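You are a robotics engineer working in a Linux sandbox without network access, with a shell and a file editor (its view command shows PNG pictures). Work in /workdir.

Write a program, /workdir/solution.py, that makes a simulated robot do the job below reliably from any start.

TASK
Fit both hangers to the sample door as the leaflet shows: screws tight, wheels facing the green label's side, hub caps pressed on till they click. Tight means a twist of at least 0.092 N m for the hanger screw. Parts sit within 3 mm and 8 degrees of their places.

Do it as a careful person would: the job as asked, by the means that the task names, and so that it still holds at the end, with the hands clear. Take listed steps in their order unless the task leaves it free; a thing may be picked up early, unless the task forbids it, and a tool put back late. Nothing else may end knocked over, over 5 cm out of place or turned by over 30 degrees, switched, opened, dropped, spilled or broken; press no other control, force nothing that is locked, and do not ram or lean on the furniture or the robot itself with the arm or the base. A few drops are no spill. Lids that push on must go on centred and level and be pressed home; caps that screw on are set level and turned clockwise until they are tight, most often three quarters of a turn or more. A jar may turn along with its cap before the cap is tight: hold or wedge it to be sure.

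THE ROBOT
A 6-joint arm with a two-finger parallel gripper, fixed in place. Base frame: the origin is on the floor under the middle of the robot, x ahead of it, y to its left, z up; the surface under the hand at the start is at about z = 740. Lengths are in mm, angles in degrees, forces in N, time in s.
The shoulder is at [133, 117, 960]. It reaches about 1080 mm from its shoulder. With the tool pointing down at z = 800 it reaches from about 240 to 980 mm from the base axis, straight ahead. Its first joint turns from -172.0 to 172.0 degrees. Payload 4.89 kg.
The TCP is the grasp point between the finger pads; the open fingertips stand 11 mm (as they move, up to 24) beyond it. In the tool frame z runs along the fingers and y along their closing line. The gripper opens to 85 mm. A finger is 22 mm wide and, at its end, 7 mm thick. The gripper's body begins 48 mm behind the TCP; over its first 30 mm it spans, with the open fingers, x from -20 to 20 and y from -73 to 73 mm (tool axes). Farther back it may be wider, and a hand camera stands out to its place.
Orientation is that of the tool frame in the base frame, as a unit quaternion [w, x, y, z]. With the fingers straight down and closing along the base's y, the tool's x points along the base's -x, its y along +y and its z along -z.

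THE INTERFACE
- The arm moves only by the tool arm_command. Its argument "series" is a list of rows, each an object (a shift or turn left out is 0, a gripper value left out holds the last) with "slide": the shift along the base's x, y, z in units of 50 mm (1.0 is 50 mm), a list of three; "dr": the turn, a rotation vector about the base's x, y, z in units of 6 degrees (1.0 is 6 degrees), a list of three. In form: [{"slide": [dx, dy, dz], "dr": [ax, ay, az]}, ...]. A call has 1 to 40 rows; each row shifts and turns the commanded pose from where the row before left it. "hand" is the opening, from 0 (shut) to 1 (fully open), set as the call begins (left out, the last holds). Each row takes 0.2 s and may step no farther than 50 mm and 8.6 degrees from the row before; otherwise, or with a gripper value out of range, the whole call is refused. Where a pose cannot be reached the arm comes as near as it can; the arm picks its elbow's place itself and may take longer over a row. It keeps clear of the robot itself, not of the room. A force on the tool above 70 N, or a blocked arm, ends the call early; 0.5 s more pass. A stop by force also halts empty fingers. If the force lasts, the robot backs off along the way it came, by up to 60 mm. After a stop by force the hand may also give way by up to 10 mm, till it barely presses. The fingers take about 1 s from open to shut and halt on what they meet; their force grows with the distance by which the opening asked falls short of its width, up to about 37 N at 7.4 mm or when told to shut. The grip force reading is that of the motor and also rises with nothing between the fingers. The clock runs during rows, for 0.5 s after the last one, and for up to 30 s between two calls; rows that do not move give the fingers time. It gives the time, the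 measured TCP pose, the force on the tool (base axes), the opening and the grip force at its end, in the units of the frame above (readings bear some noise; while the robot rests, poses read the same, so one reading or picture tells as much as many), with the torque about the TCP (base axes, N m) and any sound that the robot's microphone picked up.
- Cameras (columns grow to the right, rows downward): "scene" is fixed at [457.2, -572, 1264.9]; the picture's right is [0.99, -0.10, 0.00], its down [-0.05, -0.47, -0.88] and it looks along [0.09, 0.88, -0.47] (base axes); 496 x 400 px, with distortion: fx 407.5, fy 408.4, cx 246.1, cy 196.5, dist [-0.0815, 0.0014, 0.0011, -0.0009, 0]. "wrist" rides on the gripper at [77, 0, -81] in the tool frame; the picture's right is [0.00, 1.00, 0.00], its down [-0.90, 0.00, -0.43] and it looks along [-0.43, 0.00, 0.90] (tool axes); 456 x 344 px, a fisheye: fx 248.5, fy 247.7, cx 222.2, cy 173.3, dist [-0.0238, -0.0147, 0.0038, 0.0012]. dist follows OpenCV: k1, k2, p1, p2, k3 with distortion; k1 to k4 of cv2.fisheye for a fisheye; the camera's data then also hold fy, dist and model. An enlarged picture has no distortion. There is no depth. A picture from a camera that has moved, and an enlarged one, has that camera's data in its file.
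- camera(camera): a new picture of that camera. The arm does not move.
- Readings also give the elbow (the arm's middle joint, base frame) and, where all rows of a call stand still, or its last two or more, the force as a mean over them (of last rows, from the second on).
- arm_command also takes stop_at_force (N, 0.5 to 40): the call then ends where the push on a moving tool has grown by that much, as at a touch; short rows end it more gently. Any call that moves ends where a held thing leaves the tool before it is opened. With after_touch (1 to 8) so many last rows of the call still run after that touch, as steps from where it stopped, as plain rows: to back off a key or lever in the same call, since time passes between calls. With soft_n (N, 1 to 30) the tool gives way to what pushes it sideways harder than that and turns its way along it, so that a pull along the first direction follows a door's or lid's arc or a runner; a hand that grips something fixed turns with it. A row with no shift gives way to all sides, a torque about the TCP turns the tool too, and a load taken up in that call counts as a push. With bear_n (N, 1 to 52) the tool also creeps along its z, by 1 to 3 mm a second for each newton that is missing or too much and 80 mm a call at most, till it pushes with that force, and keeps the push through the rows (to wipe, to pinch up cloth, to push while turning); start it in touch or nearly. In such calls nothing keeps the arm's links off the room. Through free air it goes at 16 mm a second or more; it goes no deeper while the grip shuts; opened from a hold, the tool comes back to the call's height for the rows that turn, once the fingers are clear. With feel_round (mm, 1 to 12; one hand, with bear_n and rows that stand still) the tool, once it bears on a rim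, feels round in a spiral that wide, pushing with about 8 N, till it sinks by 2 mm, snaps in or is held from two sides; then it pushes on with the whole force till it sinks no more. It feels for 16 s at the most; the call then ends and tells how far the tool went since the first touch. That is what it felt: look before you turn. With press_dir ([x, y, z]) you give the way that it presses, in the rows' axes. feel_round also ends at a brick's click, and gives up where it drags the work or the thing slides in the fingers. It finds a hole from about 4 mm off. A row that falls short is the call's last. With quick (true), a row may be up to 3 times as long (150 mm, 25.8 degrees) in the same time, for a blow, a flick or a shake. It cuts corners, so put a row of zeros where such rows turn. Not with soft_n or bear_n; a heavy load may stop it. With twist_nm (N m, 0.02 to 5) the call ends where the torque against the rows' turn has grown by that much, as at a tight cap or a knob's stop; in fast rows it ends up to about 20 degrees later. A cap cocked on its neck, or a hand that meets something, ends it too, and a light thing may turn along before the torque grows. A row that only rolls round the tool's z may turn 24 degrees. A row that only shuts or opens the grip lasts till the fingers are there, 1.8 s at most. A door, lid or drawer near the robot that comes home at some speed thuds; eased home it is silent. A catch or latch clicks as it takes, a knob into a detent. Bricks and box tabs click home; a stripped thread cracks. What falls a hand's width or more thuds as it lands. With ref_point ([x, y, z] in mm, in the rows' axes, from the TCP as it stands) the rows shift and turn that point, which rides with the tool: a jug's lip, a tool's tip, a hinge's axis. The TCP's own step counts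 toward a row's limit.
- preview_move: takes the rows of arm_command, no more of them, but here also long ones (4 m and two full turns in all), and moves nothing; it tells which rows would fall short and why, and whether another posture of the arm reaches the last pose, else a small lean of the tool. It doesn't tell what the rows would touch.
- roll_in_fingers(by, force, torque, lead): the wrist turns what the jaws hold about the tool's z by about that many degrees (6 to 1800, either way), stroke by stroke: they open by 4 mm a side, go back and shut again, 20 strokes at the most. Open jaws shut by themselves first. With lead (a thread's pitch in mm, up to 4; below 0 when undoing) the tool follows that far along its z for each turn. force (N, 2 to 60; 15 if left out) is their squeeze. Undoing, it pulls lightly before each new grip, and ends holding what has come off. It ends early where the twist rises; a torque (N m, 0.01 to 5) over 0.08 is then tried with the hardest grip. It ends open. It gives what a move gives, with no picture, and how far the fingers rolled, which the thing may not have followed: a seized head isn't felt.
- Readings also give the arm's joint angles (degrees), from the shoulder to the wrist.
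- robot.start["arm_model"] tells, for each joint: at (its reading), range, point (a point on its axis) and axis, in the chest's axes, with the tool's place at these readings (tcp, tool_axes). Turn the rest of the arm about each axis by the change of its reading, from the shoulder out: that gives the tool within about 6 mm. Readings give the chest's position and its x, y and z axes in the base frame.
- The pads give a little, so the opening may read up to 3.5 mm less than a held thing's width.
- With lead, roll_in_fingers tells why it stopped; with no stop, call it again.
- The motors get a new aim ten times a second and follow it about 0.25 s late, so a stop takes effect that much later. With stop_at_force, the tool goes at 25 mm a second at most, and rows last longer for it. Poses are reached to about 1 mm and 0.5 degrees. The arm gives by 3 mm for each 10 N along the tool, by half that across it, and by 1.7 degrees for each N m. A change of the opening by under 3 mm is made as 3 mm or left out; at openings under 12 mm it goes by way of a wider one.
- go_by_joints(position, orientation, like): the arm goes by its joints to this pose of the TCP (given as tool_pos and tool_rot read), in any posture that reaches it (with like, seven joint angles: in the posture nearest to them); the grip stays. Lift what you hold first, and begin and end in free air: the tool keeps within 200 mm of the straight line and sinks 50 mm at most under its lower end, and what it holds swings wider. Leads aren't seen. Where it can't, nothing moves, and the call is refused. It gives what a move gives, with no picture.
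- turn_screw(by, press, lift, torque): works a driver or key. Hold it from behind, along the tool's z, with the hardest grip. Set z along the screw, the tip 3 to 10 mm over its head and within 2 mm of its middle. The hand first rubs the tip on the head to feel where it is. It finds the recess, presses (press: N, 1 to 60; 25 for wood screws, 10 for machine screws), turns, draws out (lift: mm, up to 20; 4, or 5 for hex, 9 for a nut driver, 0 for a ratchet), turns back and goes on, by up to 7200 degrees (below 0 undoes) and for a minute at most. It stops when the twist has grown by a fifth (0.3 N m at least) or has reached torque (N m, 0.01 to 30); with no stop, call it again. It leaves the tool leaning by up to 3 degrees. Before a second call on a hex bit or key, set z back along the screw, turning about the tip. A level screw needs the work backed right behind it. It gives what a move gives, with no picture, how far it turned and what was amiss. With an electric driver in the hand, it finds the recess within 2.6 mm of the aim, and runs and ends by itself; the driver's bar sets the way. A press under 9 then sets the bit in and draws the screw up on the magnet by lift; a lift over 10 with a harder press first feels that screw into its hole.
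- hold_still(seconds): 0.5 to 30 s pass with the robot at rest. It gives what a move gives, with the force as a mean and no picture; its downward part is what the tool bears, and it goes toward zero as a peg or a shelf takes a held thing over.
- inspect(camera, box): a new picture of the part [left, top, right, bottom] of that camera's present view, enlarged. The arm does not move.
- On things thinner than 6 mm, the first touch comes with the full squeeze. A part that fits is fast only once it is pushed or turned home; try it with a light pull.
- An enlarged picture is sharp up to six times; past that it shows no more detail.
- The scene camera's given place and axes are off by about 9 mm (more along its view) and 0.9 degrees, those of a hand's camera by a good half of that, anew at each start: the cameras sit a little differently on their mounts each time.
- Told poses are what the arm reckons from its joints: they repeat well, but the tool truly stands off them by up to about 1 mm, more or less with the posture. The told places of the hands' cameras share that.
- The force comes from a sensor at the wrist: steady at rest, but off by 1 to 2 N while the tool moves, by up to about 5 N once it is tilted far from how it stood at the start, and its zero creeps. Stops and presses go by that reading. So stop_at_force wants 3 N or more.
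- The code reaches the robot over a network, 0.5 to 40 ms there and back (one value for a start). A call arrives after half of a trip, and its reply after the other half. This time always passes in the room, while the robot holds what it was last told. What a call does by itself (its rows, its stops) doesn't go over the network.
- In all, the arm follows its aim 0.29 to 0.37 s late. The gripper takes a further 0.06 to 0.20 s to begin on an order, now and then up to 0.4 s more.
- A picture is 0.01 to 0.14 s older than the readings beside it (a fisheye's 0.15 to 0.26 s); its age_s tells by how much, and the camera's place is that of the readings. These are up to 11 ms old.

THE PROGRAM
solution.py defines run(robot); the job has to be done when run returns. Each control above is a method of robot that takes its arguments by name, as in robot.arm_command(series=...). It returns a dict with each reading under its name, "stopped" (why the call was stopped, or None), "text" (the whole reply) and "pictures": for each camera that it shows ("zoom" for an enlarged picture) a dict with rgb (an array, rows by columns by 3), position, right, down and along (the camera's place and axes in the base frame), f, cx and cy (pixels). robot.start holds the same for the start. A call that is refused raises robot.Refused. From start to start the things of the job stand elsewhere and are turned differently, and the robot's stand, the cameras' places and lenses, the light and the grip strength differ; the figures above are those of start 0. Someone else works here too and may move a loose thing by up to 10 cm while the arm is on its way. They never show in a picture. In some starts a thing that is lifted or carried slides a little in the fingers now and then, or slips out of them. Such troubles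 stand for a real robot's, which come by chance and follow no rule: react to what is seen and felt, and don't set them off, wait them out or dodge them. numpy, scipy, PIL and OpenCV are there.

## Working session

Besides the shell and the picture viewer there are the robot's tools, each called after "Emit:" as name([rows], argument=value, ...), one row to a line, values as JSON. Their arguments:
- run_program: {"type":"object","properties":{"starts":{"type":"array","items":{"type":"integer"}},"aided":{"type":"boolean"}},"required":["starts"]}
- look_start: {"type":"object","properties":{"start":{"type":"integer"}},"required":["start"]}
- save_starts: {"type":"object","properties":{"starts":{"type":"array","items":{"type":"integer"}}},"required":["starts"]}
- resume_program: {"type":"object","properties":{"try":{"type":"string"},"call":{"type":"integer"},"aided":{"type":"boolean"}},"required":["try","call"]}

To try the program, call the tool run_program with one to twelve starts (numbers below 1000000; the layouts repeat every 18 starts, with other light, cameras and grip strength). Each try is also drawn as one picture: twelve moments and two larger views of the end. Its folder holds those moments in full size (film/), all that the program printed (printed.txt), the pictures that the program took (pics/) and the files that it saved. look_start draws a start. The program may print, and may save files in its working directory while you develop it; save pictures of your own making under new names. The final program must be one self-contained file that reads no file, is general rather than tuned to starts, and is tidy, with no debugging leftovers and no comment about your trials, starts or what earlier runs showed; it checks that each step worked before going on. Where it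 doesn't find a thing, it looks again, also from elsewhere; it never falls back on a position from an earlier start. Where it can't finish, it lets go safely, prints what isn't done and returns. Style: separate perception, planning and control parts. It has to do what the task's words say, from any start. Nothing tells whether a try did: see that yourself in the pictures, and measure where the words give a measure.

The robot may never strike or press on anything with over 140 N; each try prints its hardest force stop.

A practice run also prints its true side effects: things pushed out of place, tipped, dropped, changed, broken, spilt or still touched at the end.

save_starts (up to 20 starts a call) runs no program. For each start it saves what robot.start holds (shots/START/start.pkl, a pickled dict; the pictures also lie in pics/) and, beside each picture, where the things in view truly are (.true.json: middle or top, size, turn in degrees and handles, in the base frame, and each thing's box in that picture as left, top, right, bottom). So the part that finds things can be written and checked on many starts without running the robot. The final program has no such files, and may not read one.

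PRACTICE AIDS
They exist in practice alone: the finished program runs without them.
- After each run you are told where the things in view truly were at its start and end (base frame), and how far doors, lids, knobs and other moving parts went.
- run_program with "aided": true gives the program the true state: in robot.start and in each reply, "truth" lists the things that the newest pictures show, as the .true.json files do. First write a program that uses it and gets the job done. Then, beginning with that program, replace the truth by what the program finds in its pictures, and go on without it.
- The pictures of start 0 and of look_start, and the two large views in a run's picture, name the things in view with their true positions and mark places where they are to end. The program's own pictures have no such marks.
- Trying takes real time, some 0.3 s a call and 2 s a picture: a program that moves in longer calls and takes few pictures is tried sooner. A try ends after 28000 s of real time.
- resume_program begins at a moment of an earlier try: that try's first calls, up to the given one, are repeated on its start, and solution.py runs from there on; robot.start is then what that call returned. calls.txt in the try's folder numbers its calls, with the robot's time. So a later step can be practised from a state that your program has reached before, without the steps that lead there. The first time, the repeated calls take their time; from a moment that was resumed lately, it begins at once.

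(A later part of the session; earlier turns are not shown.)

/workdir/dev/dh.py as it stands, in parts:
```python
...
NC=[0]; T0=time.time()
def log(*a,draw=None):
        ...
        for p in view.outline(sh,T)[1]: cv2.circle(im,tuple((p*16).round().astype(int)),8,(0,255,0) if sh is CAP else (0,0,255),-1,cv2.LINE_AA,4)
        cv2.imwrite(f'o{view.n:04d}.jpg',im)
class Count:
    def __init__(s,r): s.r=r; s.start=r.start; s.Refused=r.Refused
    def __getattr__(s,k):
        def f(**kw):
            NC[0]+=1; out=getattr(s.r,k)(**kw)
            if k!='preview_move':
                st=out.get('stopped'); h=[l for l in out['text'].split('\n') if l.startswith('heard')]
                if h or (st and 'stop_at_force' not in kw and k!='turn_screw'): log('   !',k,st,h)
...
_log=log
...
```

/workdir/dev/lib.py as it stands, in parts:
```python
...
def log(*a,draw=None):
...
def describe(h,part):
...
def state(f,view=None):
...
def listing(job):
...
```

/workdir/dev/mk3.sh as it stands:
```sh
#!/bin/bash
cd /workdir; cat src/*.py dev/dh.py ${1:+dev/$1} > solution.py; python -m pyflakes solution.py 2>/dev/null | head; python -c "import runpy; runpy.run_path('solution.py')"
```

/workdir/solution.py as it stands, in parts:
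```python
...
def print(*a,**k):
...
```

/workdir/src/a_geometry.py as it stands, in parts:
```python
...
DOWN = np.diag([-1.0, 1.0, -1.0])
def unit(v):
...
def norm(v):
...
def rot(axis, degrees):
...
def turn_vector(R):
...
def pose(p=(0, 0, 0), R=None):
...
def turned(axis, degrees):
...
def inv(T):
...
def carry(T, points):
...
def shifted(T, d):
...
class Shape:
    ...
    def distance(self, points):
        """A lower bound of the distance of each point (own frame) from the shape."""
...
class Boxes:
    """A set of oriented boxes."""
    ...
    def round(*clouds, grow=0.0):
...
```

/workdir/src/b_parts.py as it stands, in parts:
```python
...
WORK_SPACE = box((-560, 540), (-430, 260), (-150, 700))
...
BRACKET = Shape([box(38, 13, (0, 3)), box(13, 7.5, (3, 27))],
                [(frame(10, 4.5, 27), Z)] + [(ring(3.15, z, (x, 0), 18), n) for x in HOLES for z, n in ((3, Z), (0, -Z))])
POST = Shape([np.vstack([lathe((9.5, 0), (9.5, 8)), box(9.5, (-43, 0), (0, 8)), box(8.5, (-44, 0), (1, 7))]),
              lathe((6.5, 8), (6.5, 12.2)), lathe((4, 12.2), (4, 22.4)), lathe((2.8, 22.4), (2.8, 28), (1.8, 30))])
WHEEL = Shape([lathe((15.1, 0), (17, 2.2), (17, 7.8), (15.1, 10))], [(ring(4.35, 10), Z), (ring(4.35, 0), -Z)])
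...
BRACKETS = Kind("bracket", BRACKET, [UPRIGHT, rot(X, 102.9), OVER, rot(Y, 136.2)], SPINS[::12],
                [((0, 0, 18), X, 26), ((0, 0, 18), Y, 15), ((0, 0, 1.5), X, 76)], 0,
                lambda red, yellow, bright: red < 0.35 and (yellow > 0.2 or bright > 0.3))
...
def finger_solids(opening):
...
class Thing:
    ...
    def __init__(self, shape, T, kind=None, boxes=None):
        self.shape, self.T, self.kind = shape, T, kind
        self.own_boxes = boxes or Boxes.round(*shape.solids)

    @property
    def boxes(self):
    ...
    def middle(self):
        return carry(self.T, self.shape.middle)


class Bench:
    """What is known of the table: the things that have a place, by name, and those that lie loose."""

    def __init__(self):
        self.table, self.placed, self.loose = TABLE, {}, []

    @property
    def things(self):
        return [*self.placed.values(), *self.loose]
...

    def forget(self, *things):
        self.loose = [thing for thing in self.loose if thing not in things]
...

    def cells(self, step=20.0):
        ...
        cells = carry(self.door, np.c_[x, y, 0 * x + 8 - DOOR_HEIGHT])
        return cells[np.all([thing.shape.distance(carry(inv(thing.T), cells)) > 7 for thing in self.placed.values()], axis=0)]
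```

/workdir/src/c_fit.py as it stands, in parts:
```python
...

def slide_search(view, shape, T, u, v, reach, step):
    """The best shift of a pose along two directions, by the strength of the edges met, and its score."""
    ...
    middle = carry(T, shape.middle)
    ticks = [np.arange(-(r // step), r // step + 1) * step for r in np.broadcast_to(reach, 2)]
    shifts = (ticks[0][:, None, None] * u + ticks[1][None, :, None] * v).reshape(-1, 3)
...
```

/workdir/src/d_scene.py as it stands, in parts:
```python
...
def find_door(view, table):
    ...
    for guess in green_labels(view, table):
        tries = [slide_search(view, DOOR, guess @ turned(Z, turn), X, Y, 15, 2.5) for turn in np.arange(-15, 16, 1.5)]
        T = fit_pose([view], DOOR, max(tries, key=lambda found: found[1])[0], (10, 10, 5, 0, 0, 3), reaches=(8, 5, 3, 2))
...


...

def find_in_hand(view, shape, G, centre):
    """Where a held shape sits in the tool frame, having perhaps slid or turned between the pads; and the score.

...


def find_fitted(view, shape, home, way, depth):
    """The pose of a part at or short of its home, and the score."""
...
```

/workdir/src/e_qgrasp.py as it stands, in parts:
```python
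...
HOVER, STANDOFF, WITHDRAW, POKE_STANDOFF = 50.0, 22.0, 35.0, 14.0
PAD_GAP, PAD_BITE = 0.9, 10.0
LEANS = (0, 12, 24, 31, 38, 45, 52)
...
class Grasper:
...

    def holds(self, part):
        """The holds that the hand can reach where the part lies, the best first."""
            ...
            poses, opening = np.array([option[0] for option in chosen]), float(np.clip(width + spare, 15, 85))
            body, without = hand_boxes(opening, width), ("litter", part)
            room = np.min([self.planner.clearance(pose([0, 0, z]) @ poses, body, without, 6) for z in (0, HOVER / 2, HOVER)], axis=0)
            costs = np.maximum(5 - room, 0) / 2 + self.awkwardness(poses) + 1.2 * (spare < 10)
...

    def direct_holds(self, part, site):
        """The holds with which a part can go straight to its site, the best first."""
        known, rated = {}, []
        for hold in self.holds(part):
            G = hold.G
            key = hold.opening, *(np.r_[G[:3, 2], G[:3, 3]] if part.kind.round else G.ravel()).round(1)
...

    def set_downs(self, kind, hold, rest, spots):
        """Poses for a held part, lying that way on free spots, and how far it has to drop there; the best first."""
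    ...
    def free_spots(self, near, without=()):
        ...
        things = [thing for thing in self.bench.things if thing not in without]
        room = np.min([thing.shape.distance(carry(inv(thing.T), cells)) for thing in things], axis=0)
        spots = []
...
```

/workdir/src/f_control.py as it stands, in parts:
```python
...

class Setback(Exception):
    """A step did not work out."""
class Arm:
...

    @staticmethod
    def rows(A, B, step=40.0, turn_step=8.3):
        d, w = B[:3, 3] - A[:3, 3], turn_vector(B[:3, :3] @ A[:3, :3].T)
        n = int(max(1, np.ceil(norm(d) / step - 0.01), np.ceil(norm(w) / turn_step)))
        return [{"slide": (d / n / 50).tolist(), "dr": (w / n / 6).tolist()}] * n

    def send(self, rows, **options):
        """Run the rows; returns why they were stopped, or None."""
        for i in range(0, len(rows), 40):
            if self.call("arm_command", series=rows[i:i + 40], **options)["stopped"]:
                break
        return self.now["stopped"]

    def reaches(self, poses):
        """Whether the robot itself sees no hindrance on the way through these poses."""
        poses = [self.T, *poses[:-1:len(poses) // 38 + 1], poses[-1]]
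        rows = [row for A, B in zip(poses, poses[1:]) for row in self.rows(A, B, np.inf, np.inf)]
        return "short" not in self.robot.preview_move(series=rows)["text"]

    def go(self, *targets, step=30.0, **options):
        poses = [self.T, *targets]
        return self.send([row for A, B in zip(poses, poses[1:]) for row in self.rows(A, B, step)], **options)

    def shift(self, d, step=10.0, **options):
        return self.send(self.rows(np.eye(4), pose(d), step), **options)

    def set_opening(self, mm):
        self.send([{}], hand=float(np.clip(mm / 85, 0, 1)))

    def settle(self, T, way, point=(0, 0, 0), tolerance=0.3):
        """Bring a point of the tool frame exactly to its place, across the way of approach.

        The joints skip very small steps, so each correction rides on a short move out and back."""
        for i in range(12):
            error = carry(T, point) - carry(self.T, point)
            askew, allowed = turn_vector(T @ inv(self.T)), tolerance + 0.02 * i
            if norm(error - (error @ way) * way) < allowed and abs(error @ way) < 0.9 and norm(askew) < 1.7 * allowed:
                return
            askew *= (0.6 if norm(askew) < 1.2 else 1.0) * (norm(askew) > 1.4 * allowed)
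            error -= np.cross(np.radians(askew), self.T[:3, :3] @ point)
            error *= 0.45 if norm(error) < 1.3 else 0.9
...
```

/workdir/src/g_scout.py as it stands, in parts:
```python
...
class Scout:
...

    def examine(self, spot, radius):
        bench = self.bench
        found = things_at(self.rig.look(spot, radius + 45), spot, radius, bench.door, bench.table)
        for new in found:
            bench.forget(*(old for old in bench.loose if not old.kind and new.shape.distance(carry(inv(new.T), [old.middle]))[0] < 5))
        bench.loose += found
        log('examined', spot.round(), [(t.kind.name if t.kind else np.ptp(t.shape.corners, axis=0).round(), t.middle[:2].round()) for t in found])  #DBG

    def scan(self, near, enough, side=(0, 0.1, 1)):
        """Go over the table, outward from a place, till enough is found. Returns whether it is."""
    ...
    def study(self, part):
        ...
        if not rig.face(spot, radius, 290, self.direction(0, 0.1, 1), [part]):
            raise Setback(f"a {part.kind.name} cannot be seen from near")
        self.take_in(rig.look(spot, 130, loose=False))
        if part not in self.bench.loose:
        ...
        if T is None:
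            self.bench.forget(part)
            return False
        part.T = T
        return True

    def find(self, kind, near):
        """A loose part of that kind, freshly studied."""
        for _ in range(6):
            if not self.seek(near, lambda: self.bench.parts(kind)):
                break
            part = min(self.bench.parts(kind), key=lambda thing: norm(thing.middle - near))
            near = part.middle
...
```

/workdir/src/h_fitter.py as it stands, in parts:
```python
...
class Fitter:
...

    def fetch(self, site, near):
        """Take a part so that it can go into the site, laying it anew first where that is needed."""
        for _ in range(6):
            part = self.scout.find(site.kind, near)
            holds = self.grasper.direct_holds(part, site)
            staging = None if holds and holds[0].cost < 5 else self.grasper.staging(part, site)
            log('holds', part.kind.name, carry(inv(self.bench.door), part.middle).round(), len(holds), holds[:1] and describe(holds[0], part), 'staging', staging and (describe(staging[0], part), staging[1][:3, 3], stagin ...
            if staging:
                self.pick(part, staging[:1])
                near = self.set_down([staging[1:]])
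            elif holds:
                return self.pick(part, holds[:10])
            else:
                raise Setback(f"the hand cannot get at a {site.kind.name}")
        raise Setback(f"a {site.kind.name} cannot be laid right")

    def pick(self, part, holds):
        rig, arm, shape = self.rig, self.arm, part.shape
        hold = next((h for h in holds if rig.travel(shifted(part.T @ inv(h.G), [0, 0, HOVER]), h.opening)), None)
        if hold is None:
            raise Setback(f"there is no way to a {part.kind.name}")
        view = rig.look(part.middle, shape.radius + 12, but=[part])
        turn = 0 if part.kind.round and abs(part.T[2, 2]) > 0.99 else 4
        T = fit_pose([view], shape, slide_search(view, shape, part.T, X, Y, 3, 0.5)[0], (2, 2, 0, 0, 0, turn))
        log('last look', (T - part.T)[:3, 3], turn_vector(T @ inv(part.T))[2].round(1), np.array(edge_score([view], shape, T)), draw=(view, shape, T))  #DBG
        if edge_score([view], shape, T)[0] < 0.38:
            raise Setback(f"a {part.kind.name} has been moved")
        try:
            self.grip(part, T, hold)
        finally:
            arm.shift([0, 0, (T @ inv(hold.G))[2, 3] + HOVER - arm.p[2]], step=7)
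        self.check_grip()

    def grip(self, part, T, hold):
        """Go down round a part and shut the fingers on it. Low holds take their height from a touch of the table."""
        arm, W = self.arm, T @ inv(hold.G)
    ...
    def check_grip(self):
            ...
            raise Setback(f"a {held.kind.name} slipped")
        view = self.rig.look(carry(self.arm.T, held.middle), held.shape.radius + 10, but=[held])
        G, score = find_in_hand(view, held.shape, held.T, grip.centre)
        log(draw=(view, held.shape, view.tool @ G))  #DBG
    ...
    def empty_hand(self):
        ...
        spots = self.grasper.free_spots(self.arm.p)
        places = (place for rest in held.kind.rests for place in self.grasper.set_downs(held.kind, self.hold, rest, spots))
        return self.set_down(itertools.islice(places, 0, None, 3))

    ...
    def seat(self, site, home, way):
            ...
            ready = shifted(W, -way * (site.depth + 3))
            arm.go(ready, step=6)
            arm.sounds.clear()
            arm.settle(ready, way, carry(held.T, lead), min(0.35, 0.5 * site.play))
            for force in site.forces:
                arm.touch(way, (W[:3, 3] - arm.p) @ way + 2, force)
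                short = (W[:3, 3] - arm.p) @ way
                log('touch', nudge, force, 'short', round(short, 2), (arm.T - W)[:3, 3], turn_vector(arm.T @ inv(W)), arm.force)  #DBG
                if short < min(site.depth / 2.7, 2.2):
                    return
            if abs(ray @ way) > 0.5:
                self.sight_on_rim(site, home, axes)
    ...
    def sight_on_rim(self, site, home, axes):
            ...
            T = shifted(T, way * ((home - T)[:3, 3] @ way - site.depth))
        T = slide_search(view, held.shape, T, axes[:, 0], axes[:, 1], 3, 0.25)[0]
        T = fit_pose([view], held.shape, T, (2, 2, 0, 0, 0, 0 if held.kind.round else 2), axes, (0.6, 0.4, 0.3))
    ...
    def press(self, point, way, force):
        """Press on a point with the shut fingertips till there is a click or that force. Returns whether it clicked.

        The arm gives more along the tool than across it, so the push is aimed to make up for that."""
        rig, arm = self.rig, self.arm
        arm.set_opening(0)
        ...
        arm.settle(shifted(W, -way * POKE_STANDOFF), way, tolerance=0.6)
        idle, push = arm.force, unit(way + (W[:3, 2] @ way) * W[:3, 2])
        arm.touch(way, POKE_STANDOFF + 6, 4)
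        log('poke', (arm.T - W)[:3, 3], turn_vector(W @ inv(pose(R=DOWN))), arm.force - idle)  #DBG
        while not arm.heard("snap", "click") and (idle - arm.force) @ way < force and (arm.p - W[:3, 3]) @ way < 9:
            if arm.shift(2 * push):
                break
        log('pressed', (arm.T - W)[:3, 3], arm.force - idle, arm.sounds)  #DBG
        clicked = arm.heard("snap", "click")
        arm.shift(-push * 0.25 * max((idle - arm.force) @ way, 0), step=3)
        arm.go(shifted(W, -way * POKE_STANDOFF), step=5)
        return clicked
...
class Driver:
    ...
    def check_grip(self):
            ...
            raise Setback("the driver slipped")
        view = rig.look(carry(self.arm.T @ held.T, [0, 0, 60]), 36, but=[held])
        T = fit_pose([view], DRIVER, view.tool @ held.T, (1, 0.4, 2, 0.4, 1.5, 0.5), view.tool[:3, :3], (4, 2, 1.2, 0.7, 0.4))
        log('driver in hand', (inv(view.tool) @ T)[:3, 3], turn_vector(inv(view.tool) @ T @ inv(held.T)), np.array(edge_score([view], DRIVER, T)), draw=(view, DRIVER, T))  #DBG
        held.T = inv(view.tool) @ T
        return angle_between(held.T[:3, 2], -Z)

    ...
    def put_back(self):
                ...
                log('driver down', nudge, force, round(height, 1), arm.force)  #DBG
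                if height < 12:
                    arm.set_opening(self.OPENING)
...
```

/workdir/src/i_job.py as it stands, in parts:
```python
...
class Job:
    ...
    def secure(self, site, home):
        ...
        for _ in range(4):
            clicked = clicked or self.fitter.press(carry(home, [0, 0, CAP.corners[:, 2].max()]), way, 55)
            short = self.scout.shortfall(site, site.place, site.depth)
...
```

View /tmp/a.png

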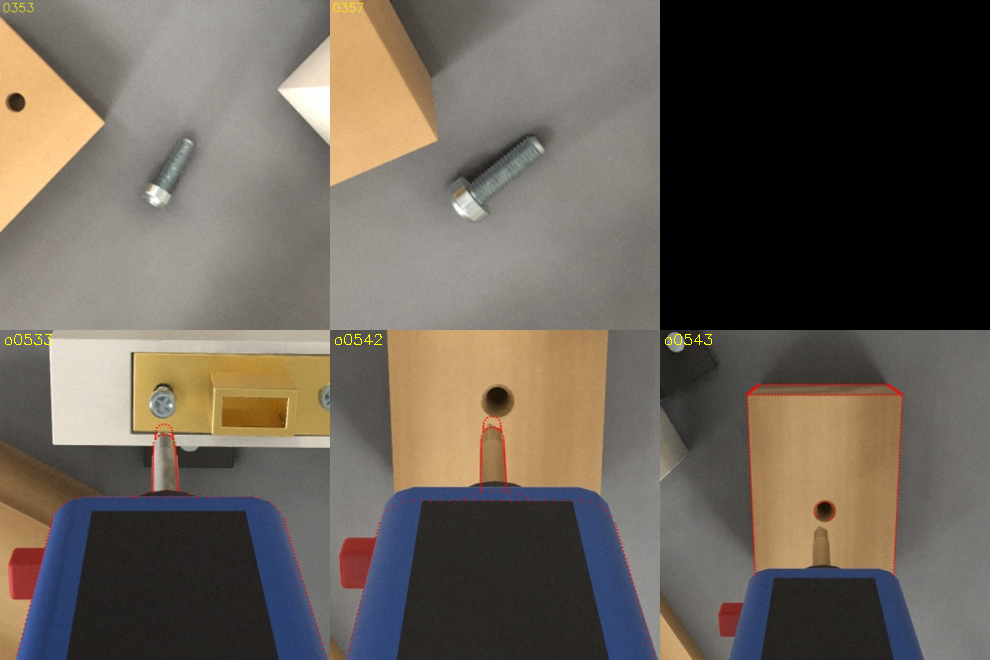

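```bash
cd /workdir && python - <<'E'
import re
def edit(p,*pairs):
    s=open(p).read()
    for a,b in pairs:
        assert s.count(a)==1,(p,a[:60],s.count(a)); s=s.replace(a,b)
    open(p,'w').write(s)
def between(p,a,b,new):
    s=open(p).read(); i=s.index(a); j=s.index(b,i) if b else len(s); open(p,'w').write(s[:i]+new+s[j:])
open('dev/ed.py','w').write('''
import os; os.chdir('/workdir')
def edit(p,*pairs):
    p='src/'+p; s=open(p).read()
    for a,b in pairs:
        assert s.count(a)==1,(p,a[:60],s.count(a)); s=s.replace(a,b)
    open(p,'w').write(s)
def between(p,a,b,new):
    p='src/'+p; s=open(p).read(); i=s.index(a); j=s.index(b,i+1) if b else len(s); open(p,'w').write(s[:i]+new+s[j:])
''')
between('src/c_fit.py','def slide_search(',None,'''def slide_search(views, shape, T, u, v, reach, step):
    """The best shift of a pose along two directions, by the strength of the edges met, and its score."""
    ticks = [np.arange(-(r // step), r // step + 1) * step for r in np.broadcast_to(reach, 2)]
    shifts = (ticks[0][:, None, None] * u + ticks[1][None, :, None] * v).reshape(-1, 3)
    scores, total = np.zeros(len(shifts)), 1e-6
    for view in views:
        points, _, normals, lengths = view.outline(shape, T)
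        if len(points) > 5:
            thin = slice(None, None, max(1, len(points) // 110))
            blur = float(np.clip(round(0.5 * step * view.scale(carry(T, points.mean(0)))), 1, 4))
            pixels = view.pixels(carry(T, points[thin]) + shifts[:, None])
            scores += view.edge_strength(pixels, normals[None, thin], blur) @ lengths[thin] / lengths[thin].sum()
            total += 1
    return (shifted(T, shifts[scores.argmax()]) if scores.any() else T), float(scores.max() / total)
''')
for p in ('d_scene','g_scout','h_fitter'):
    s=open(f'src/{p}.py').read(); s=s.replace('slide_search(view,','slide_search([view],').replace('slide_search(views[0],','slide_search(views[:1],'); open(f'src/{p}.py','w').write(s)
between('src/d_scene.py','def find_in_hand(','def find_fitted(','''def find_in_hand(views, shape, G, centre):
    """Where a held shape sits in the tool frame, having perhaps slid or turned between the pads; and the score.

    A small shift along the line of sight hardly shows, so it is assumed only where nothing else fits as well."""
    tool = views[0].tool
    ray = unit(carry(tool @ G, shape.middle) - views[0].eye)
    across = unit(np.cross(tool[:3, 1], ray))
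    axes = np.c_[across, np.cross(ray, across), ray]
    pivot, reaches = pose(carry(G, centre)), (1.2, 0.7, 0.4, 0.3)
    stride = min(3.0, np.degrees(1.6 / np.hypot(*carry(inv(pivot) @ G, shape.corners)[:, ::2].T).max()))
    turns = [tool @ pivot @ turned(Y, stride * i) @ inv(pivot) @ G for i in range(-12, 13)]
    slid = max((slide_search(views, shape, T, across, ray, 12, (0.6, 1.5)) for T in turns), key=lambda found: found[1])[0]
    guesses = ((tool @ G, 0, 0), (tool @ G, 0, 5), (slid, 3, 5))
    fits = [fit_pose(views, shape, T, (1, 0.3, along, 0.2, turn, 0.2), axes, reaches) for T, along, turn in guesses]
    scores = [edge_score(views, shape, T)[0] for T in fits]
    best = int(np.argmax(scores - np.array([0, 0.025, 0.06])))
    log('in hand', np.array(scores), best, [(((carry(T, centre) - carry(tool @ G, centre)) @ axes)[::2].round(1), round(turn_vector(inv(tool) @ T @ inv(G))[1], 1)) for T in fits])  #DBG
    return inv(tool) @ fits[best], scores[best]


''')
edit('src/c_fit.py',("    ticks = [np.arange(-(r // step), r // step + 1) * step for r in np.broadcast_to(reach, 2)]","    ticks = [np.arange(-(r // s), r // s + 1) * s for r, s in zip(np.broadcast_to(reach, 2), np.broadcast_to(step, 2))]"),
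 ("round(0.5 * step * view.scale(carry(T, points.mean(0))))","round(0.5 * np.min(step) * view.scale(carry(T, points.mean(0))))"))
edit('src/b_parts.py',("[((0, 0, 18), X, 26), ((0, 0, 18), Y, 15), ((0, 0, 1.5), X, 76)]","[((0, 0, 21), X, 26), ((0, 0, 21), Y, 15), ((0, 0, 1.5), X, 76)]"),
("""        self.own_boxes = boxes or Boxes.round(*shape.solids)
""","""        self.own_boxes = boxes or Boxes.round(*shape.solids)
        self.troubles = 0
"""),
("""    def forget(self, *things):""","""    def add(self, new):
        \"\"\"Note a loose thing. Of two that overlap, a part counts before a thing of no kind, then the larger.\"\"\"
        def rank(thing):
            return thing.kind is not None, thing.shape.radius

        rivals = [old for old in self.loose if new.gap(old.middle) < 3 or old.gap(new.middle) < 3]
        self.forget(*(old for old in rivals if rank(old) <= rank(new)))
        if all(rank(old) <= rank(new) or (old.kind and not new.kind and old.gap(new.middle) > 3) for old in rivals):
            self.loose.append(new)

    def forget(self, *things):"""),
("""        return carry(self.T, self.shape.middle)

""","""        return carry(self.T, self.shape.middle)

    @property
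    def bottom(self):
        return carry(self.T, self.shape.corners)[:, 2].min()

    def gap(self, points):
        \"\"\"How far points are from the thing.\"\"\"
        return self.shape.distance(carry(inv(self.T), np.atleast_2d(points))).reshape(np.shape(points)[:-1])

"""),
("thing.shape.distance(carry(inv(thing.T), cells)) > 7","thing.gap(cells) > 7"))
edit('src/e_qgrasp.py',("thing.shape.distance(carry(inv(thing.T), cells))","thing.gap(cells)"))
between('src/e_qgrasp.py','    def set_downs(',None,'''    @staticmethod
    def laying(kind, hold, rest):
        """How a held part can be brought to lie that way with the hand above it: its pose and how far it has to drop."""
        pads = np.vstack(finger_solids(hold.grip.width))
        for twin in kind.twins:
            W = rest @ twin @ inv(hold.G)
            if W[2, 2] < -0.5 and abs(W[2, 1]) < 0.05:
                drop = max(0.0, 0.5 - carry(W, pads)[:, 2].min())
                if drop < 10:
                    return rest @ twin, drop
        return None

    def set_downs(self, hold, lying, drop, spots):
        """Poses for a held part on free spots, the best first."""
        places = np.array([pose([*spot[:2], self.bench.table], rot(Z, yaw)) @ lying for spot in spots for yaw in range(0, 360, 30)])
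        poses, body = pose([0, 0, drop]) @ places @ inv(hold.G), hand_boxes(hold.opening, hold.grip.width)
        room = np.min([self.planner.clearance(pose([0, 0, z]) @ poses, body, ("litter",), 12) for z in (0, HOVER)], axis=0)
        costs = self.awkwardness(poses) + np.repeat(np.arange(len(spots)), 12) / 10
        return [places[i] for i in np.argsort(costs) if room[i] > 7]

    def room(self, points, without=()):
        """How far points on the table are from the things there and from the bounds of the table's front half."""
        x, y, _ = carry(inv(self.bench.door), points).T
        bounds = [480 - np.abs(x), y + 190, WORK_SPACE[:, 1].max() - 30 - y]
        return np.min(bounds + [thing.gap(points) for thing in self.bench.things if thing not in without], axis=0)

    def free_spots(self, near, without=()):
        """Spots on the table in front of the door with much room round them, the nearest first."""
        cells = self.bench.cells()
        cells = cells[carry(inv(self.bench.door), cells)[:, 1] > 0]
        spots = []
        for cell in cells[np.argsort(np.linalg.norm(cells - near, axis=1) / 12 - np.minimum(self.room(cells, without), 80))]:
            spots += [cell] * (len(spots) < 8 and all(norm(cell - spot) > 50 for spot in spots))
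        return spots

    def staging(self, part, site):
        """A hold, a place and a drop for laying a part anew, so that it gets nearer to a good hold for its site."""
        kind, spots = part.kind, self.free_spots(part.middle, (part,))
        present = int(np.argmax([max(rest[2, :3] @ (part.T @ twin)[2, :3] for twin in kind.twins) for rest in kind.rests]))
        holds = self.holds(part)
        for rank, rest in enumerate(kind.rests[:present + 1]):
            layings = filter(lambda pair: pair[1], ((hold, self.laying(kind, hold, rest)) for hold in holds))
            for hold, (lying, drop) in itertools.islice(layings, 0, 60, 3):
                for T in self.set_downs(hold, lying, drop, spots)[:60:5]:
                    if self.promising(Thing(kind.shape, T, kind), kind.rests[:rank], site, part):
                        return hold, T, drop
        return None

    def promising(self, part, better_rests, site, former):
        """Whether a part lying so could go on to its site, or be laid in a better way."""
        if better_rests:
            return any(self.laying(part.kind, hold, rest) for hold in self.holds(part, former) for rest in better_rests)
        return any(hold.cost < FAIR_HOLD for hold in self.direct_holds(part, site, former))

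    def shoves(self, part):
        """Ways to push a part into the open with the shut fingers: the tool's first pose and its shift, the best first."""
        others, corners = self.planner.obstacles(("litter", part)), carry(part.T, part.shape.corners) - part.middle
        pads, options = np.vstack(finger_solids(0)[::3]), []
        pads = np.vstack([pads[pads[:, 2] > 10], pads[pads[:, 2] > 10] - [0, 0, 12]])
        for azimuth, length in itertools.product(range(0, 360, 15), (30, 50, 75)):
            way = rot(Z, azimuth) @ X
            swept = [part.boxes.at(pose(way * t)) for t in np.linspace(0, length, 7)]
            gaps = [others.gaps(boxes.centres, boxes.axes, boxes.halves).min() for boxes in swept]
            gain = np.diff(np.minimum(self.room(part.middle + np.outer([0, length], way), (part,)), 70))[0]
            if min(gaps) < min(gaps[0], 3) - 0.5 or gain < 8:
                continue
            for turn, lean, flip in itertools.product(range(0, 360, 90), (0, 14, 30, 45), (0, 180)):
                R = rot(Z, azimuth + turn) @ rot(Y, lean) @ DOWN @ rot(Z, flip)
                tip = pads @ R.T
                low = tip[tip[:, 2] < tip[:, 2].min() + 3].mean(0)
                back = (corners @ way).min() - 3 - ((tip - low) @ way).max()
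                p = [*(part.middle + back * way - low)[:2], part.bottom + 1.6 - tip[:, 2].min()]
                options.append((pose(p, R), way * (length - back + (corners @ way).min() - 7), lean / 30 + flip / 180 - gain / 10))
        if not options:
            return []
        poses, shifts, costs = (np.array(column) for column in zip(*options))
        stages = [poses + np.array([pose(t * d + [0, 0, z]) - np.eye(4) for d in shifts])
                  for t, z in ((0, HOVER), (0, HOVER / 2), (0, 0), (0.33, 0), (0.67, 0), (1, 0), (1, HOVER))]
        room = np.min([self.planner.clearance(each, hand_boxes(0), ("litter", part), 6) for each in stages], axis=0)
        costs += np.maximum(5 - room, 0) / 2 + self.awkwardness(poses)
        return [(poses[i], shifts[i]) for i in np.argsort(costs) if room[i] > 1]
''')
edit('src/e_qgrasp.py',("PAD_GAP, PAD_BITE = 0.9, 10.0","PAD_GAP, PAD_BITE, FAIR_HOLD = 0.9, 10.0, 5.0"),
("def holds(self, part):","def holds(self, part, former=None):"),('("litter", part)\n            room','("litter", part, former)\n            room'),
("def direct_holds(self, part, site):","def direct_holds(self, part, site, former=None):"),("for hold in self.holds(part):\n            G","for hold in self.holds(part, former):\n            G"))

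between('src/g_scout.py','    def examine(','    def scan(','''    def examine(self, spot, radius):
        bench = self.bench
        found = things_at(self.rig.look(spot, radius + 45), spot, radius, bench.door, bench.table)
        for thing in found:
            bench.add(thing)
        log('examined', spot.round(), [(t.kind.name if t.kind else np.ptp(t.shape.corners, axis=0).round(), t.middle[:2].round()) for t in found])  #DBG

''')
edit('src/g_scout.py',("""            raise Setback(f"a {part.kind.name} cannot be seen from near")
""","""            self.bench.forget(part)
            return False
"""),("key=lambda thing: norm(thing.middle - near))","key=lambda thing: norm(thing.middle - near) + 300 * thing.troubles)"),
("""        for _ in range(6):
            if not self.seek(""","""        self.bench.forget(*(part for part in self.bench.parts(kind) if part.troubles > 2))
        for _ in range(6):
            if not self.seek("""),
("""        part.T = T
        return True""","""        part.T, part.troubles = T, part.troubles + 1
        return True"""))

between('src/h_fitter.py','    def fetch(','    def pick(','''    def fetch(self, site, near):
        """Take a part so that it can go into the site, laying it anew or pushing it into the open first where that is needed."""
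        for _ in range(6):
            part = self.scout.find(site.kind, near)
            holds = self.grasper.direct_holds(part, site)
            staging = None if holds and holds[0].cost < FAIR_HOLD else self.grasper.staging(part, site)
            log('holds', part.kind.name, carry(inv(self.bench.door), part.middle).round(), len(holds), holds[:1] and describe(holds[0], part), 'staging', staging and (describe(staging[0], part), staging[1][:3, 3], staging[2]))  #DBG
            if staging:
                self.pick(part, staging[:1])
                near = self.set_down([staging[1:]])
            elif holds:
                return self.pick(part, holds[:10])
            else:
                near = self.shove(part)
        raise Setback(f"a {site.kind.name} cannot be laid right")

    def shove(self, part):
        """Push a part into the open. Returns where to look for it."""
        rig, arm = self.rig, self.arm
        arm.set_opening(0)
        for W, d in self.grasper.shoves(part)[:30:3]:
            if rig.travel(shifted(W, [0, 0, HOVER])):
                log('shove', W[:3, 3], W[:3, 2], d)  #DBG
                if not arm.go(shifted(W, [0, 0, 3]), step=4, stop_at_force=5):
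                    arm.settle(shifted(W, [0, 0, 3]), -Z, tolerance=0.6)
                    arm.touch(-Z, 7)
                    arm.shift([0, 0, 1.5])
                    arm.shift(d, step=4, stop_at_force=7)
                arm.shift([0, 0, W[2, 3] + HOVER - arm.p[2]], step=7)
                part.T = shifted(part.T, (arm.p - W[:3, 3]) * [1, 1, 0])
                arm.set_opening(30)
                return part.middle
        raise Setback(f"the hand cannot get at a {part.kind.name}")

''')
edit('src/h_fitter.py',("find_in_hand(view, held.shape, held.T, grip.centre)","find_in_hand([view], held.shape, held.T, grip.centre)"),
("held.shape.radius + 10, but=[held])","held.shape.radius + 14, but=[held])"),
("""        places = (place for rest in held.kind.rests for place in self.grasper.set_downs(held.kind, self.hold, rest, spots))
        return self.set_down(itertools.islice(places, 0, None, 3))""",
"""        layings = filter(None, (self.grasper.laying(held.kind, self.hold, rest) for rest in held.kind.rests))
        return self.set_down((T, drop) for lying, drop in layings for T in self.grasper.set_downs(self.hold, lying, drop, spots)[::3])"""),
("""            arm.go(ready, step=6)
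            arm.sounds.clear()
""","""            if arm.go(ready, step=4, stop_at_force=6):
                break
            arm.sounds.clear()
"""),
("""                arm.touch(way, (W[:3, 3] - arm.p) @ way + 2, force)
""","""                arm.touch(way, (W[:3, 3] - arm.p) @ way + 5, force)
"""),
("""                if short < min(site.depth / 2.7, 2.2):
                    return
""","""                if short < -3.5:
                    raise Setback(f"the {site.name} is not where it was felt for")
                if short < min(site.depth / 2.7, 2.2):
                    return
"""),
("axes[:, 0], axes[:, 1], 3, 0.25)[0]","axes[:, 0], axes[:, 1], 5, 0.25)[0]"),
("""        \"\"\"Press on a point with the shut fingertips till there is a click or that force. Returns whether it clicked.

        The arm gives more along the tool than across it, so the push is aimed to make up for that.\"\"\"
""","""        \"\"\"Press straight on a point with the shut fingertips till there is a click or that force. Returns whether it clicked.\"\"\"
"""),
("""        idle, push = arm.force, unit(way + (W[:3, 2] @ way) * W[:3, 2])
""","""        idle, give = arm.force, W[:3, :3] @ GIVE @ W[:3, :3].T
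"""),
("""        while not arm.heard("snap", "click") and (idle - arm.force) @ way < force and (arm.p - W[:3, 3]) @ way < 9:
            if arm.shift(2 * push):
                break
""","""        for _ in range(25):
            push = idle - arm.force
            if arm.heard("snap", "click") or push @ way > force or (arm.p - W[:3, 3]) @ way > 9:
                break
            arm.shift(give @ (6 * way - 0.6 * (push - (push @ way) * way)))
"""),
("""        arm.shift(-push * 0.25 * max((idle - arm.force) @ way, 0), step=3)
""","""        arm.shift(give @ (arm.force - idle), step=3)
"""),
("""        view = rig.look(carry(self.arm.T @ held.T, [0, 0, 60]), 36, but=[held])
        T = fit_pose([view], DRIVER, view.tool @ held.T, (1, 0.4, 2, 0.4, 1.5, 0.5), view.tool[:3, :3], (4, 2, 1.2, 0.7, 0.4))
        log('driver in hand', (inv(view.tool) @ T)[:3, 3], turn_vector(inv(view.tool) @ T @ inv(held.T)), np.array(edge_score([view], DRIVER, T)), draw=(view, DRIVER, T))  #DBG
        held.T = inv(view.tool) @ T
""","""        views = [rig.look(carry(self.arm.T @ held.T, [0, 0, z]), 40, but=[held]) for z in (60, self.GRIP_HEIGHT)]
        T = views[0].tool @ find_in_hand(views, DRIVER, held.T, [0, 0, self.GRIP_HEIGHT])[0]
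        T = fit_pose(views, DRIVER, T, (1, 0.4, 1, 0.4, 1, 0.5), views[0].tool[:3, :3])
        log('driver in hand', (inv(views[0].tool) @ T)[:3, 3], turn_vector(inv(views[0].tool) @ T @ inv(held.T)), np.array(edge_score(views, DRIVER, T)), draw=(views[0], DRIVER, T))  #DBG
        log(draw=(views[1], DRIVER, T))  #DBG
        held.T = inv(views[0].tool) @ T
"""),
("                if height < 12:","                if height < 20:"))
edit('src/f_control.py',('''class Setback(Exception):''','''GIVE = np.diag([0.15, 0.15, 0.3])  # mm for each N, in the tool frame


class Setback(Exception):'''))
edit('src/i_job.py',("way, 55)","way, 50)"))
E
sed -i 's/^\(# =*\)\n\nGIVE/&/' src/f_control.py; dev/mk3.sh; cd dev; cat > l12.py <<'E'
from lib import *
import time
job=state('../runs/043_start5/s0357.pkl','../runs/043_start5/v0357.pkl'); G=job.fitter.grasper; Di=inv(job.bench.door)
part=min(job.bench.parts(SCREWS),key=lambda t:norm(carry(Di,t.middle)[:2]-[-217,22])); t=time.time()
sh=G.shoves(part); print(len(sh),time.time()-t, 'axis',Di[:3,:3]@part.T[:3,2])
for W,d in sh[:30:6]: print(carry(Di@W,[0,0,24]),Di[:3,:3]@W[:3,2],Di[:3,:3]@W[:3,1],Di[:3,:3]@d)
job=state('../runs/043_start1/s0382.pkl','../runs/043_start1/v0391.pkl'); G=job.fitter.grasper
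part=job.bench.parts(BRACKETS)[0]; t=time.time()
h=G.direct_holds(part,job.sites[1]); print(len(h),h and describe(h[0],part)); s=G.staging(part,job.sites[1]); print(describe(s[0],part),s[1][2],s[2],time.time()-t)
E
python l12.py
```

```text
8 0.40012216567993164 axis [-0.98 -0.15  0.14]
[-193.75   23.12  -97.6 ] [ 0.12 -0.21 -0.97] [-0.87 -0.5   0.  ] [-29.01 -16.75   0.  ]
[-193.75   23.12  -97.6 ] [ 0.12 -0.21 -0.97] [ 0.87  0.5  -0.  ] [-46.33 -26.75   0.  ]
0 []
{'lean': 0, 'az': 0, 'camup': True, 'w': 26, 'op': 38.0, 'cost': 0.0} [  0.     0.97  -0.22 753.31] 0.0 0.3499336242675781
```

```bash
cd /workdir/dev; cat > l12.py <<'E'
from lib import *
job=state('../runs/043_start1/s0382.pkl','../runs/043_start1/v0391.pkl'); G=job.fitter.grasper; listing(job)
part=job.bench.parts(BRACKETS)[0]; print(part.T[:3,2],part.middle)
seen=set()
for h in G.holds(part):
    d=describe(h,part); k=(d['lean'],d['az'],d['camup'],d['w'])
    if k in seen: continue
    seen.add(k); l=G.laying(BRACKETS,h,BRACKETS.rests[0]); print(k,d['cost'],inv(h.G)[2,2].round(2),l and l[1])
E
python l12.py
```

```text
post [173. 233.]; screw [-66. 208.]; wheel [147. 134.]; wheel [-78.  89.]; screw [-184.   99.]; cap [-29.  63.]; cap [20. 42.]; [114.  45.  30.] [-270.   66.]; screw [ 16. -61.]; post [ 28. -44.]; screw [-286. -111.]; screw [-225.  158.]; [ 23. 123.  27.] [-472.  -76.]; [40. 44. 30.] [-471.   50.]; bracket [325. 125.]; 
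[ 0.97 -0.   -0.22] [609.62 635.36 750.29]
(0, 0, True, 26) 0.0 0.22 None
(12, 0, True, 26) 1.0 0.02 None
(12, -180, True, 26) 1.0 0.42 None
(24, -180, True, 26) 2.0 0.6 None
(31, -180, True, 26) 2.6 0.69 None
(12, 0, False, 26) 3.0 0.02 None
(12, -180, False, 26) 3.0 0.42 None
(0, 0, True, 76) 3.0 0.22 None
(38, -180, True, 26) 3.2 0.78 None
(45, -180, True, 26) 3.8 0.85 None
(24, -180, False, 26) 4.0 0.6 None
(12, 0, True, 76) 4.0 0.02 None
(12, -180, True, 76) 4.0 0.42 None
(31, -180, False, 26) 4.6 0.69 None
(24, -180, True, 76) 5.0 0.6 None
(52, -180, True, 26) 5.1 0.91 None
(38, -180, False, 26) 5.2 0.78 None
(31, -180, True, 76) 5.6 0.69 None
(45, -180, False, 26) 5.8 0.85 None
(24, 0, True, 76) 5.9 -0.19 None
(12, 0, False, 76) 6.0 0.02 None
(12, -180, False, 76) 6.0 0.42 None
(38, -180, True, 76) 6.2 0.78 None
(45, -180, True, 76) 6.8 0.85 None
(24, -180, False, 76) 7.0 0.6 None
(31, -180, False, 76) 7.6 0.69 None
(24, 0, False, 76) 7.9 -0.19 None
(38, -180, False, 76) 8.2 0.78 None
(45, -180, False, 76) 8.8 0.85 None
```

```bash
cd /workdir && python - <<'E'
p='dev/dh.py'; s=open(p).read()
s=s.replace("""            if k!='preview_move':
""","""            if out.get('truth') and k=='inspect': TRUTH[:]=out['truth']
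            if k!='preview_move':
""")
s=s.replace("NC=[0];","TRUTH=[]; NC=[0];")
s=s.replace("""        cv2.imwrite(f'o{view.n:04d}.jpg',im)
""","""        cv2.imwrite(f'o{view.n:04d}.jpg',im)
        name={id(BRACKET):'bracket',id(SCREW):'hanger screw',id(POST):'post',id(WHEEL):'wheel',id(CAP):'cap',id(DRIVER):'screwdriver',id(TOOL_BLOCK):'tool block'}.get(id(sh),'door')
        m=carry(T,[0,0,153] if sh is DRIVER else sh.middle); c=[np.array(t['centre']) for t in TRUTH if t['name'].endswith(name) and 'centre' in t]
        if c:
            e=min(c,key=lambda p:norm(p-m))-m
            if norm(e)>1.6: _log('      truth-est',name,e.round(1),'tool',(e@view.tool[:3,:3]).round(1))
""")
open(p,'w').write(s)
E
dev/mk3.sh
```

```text
(no output)
```

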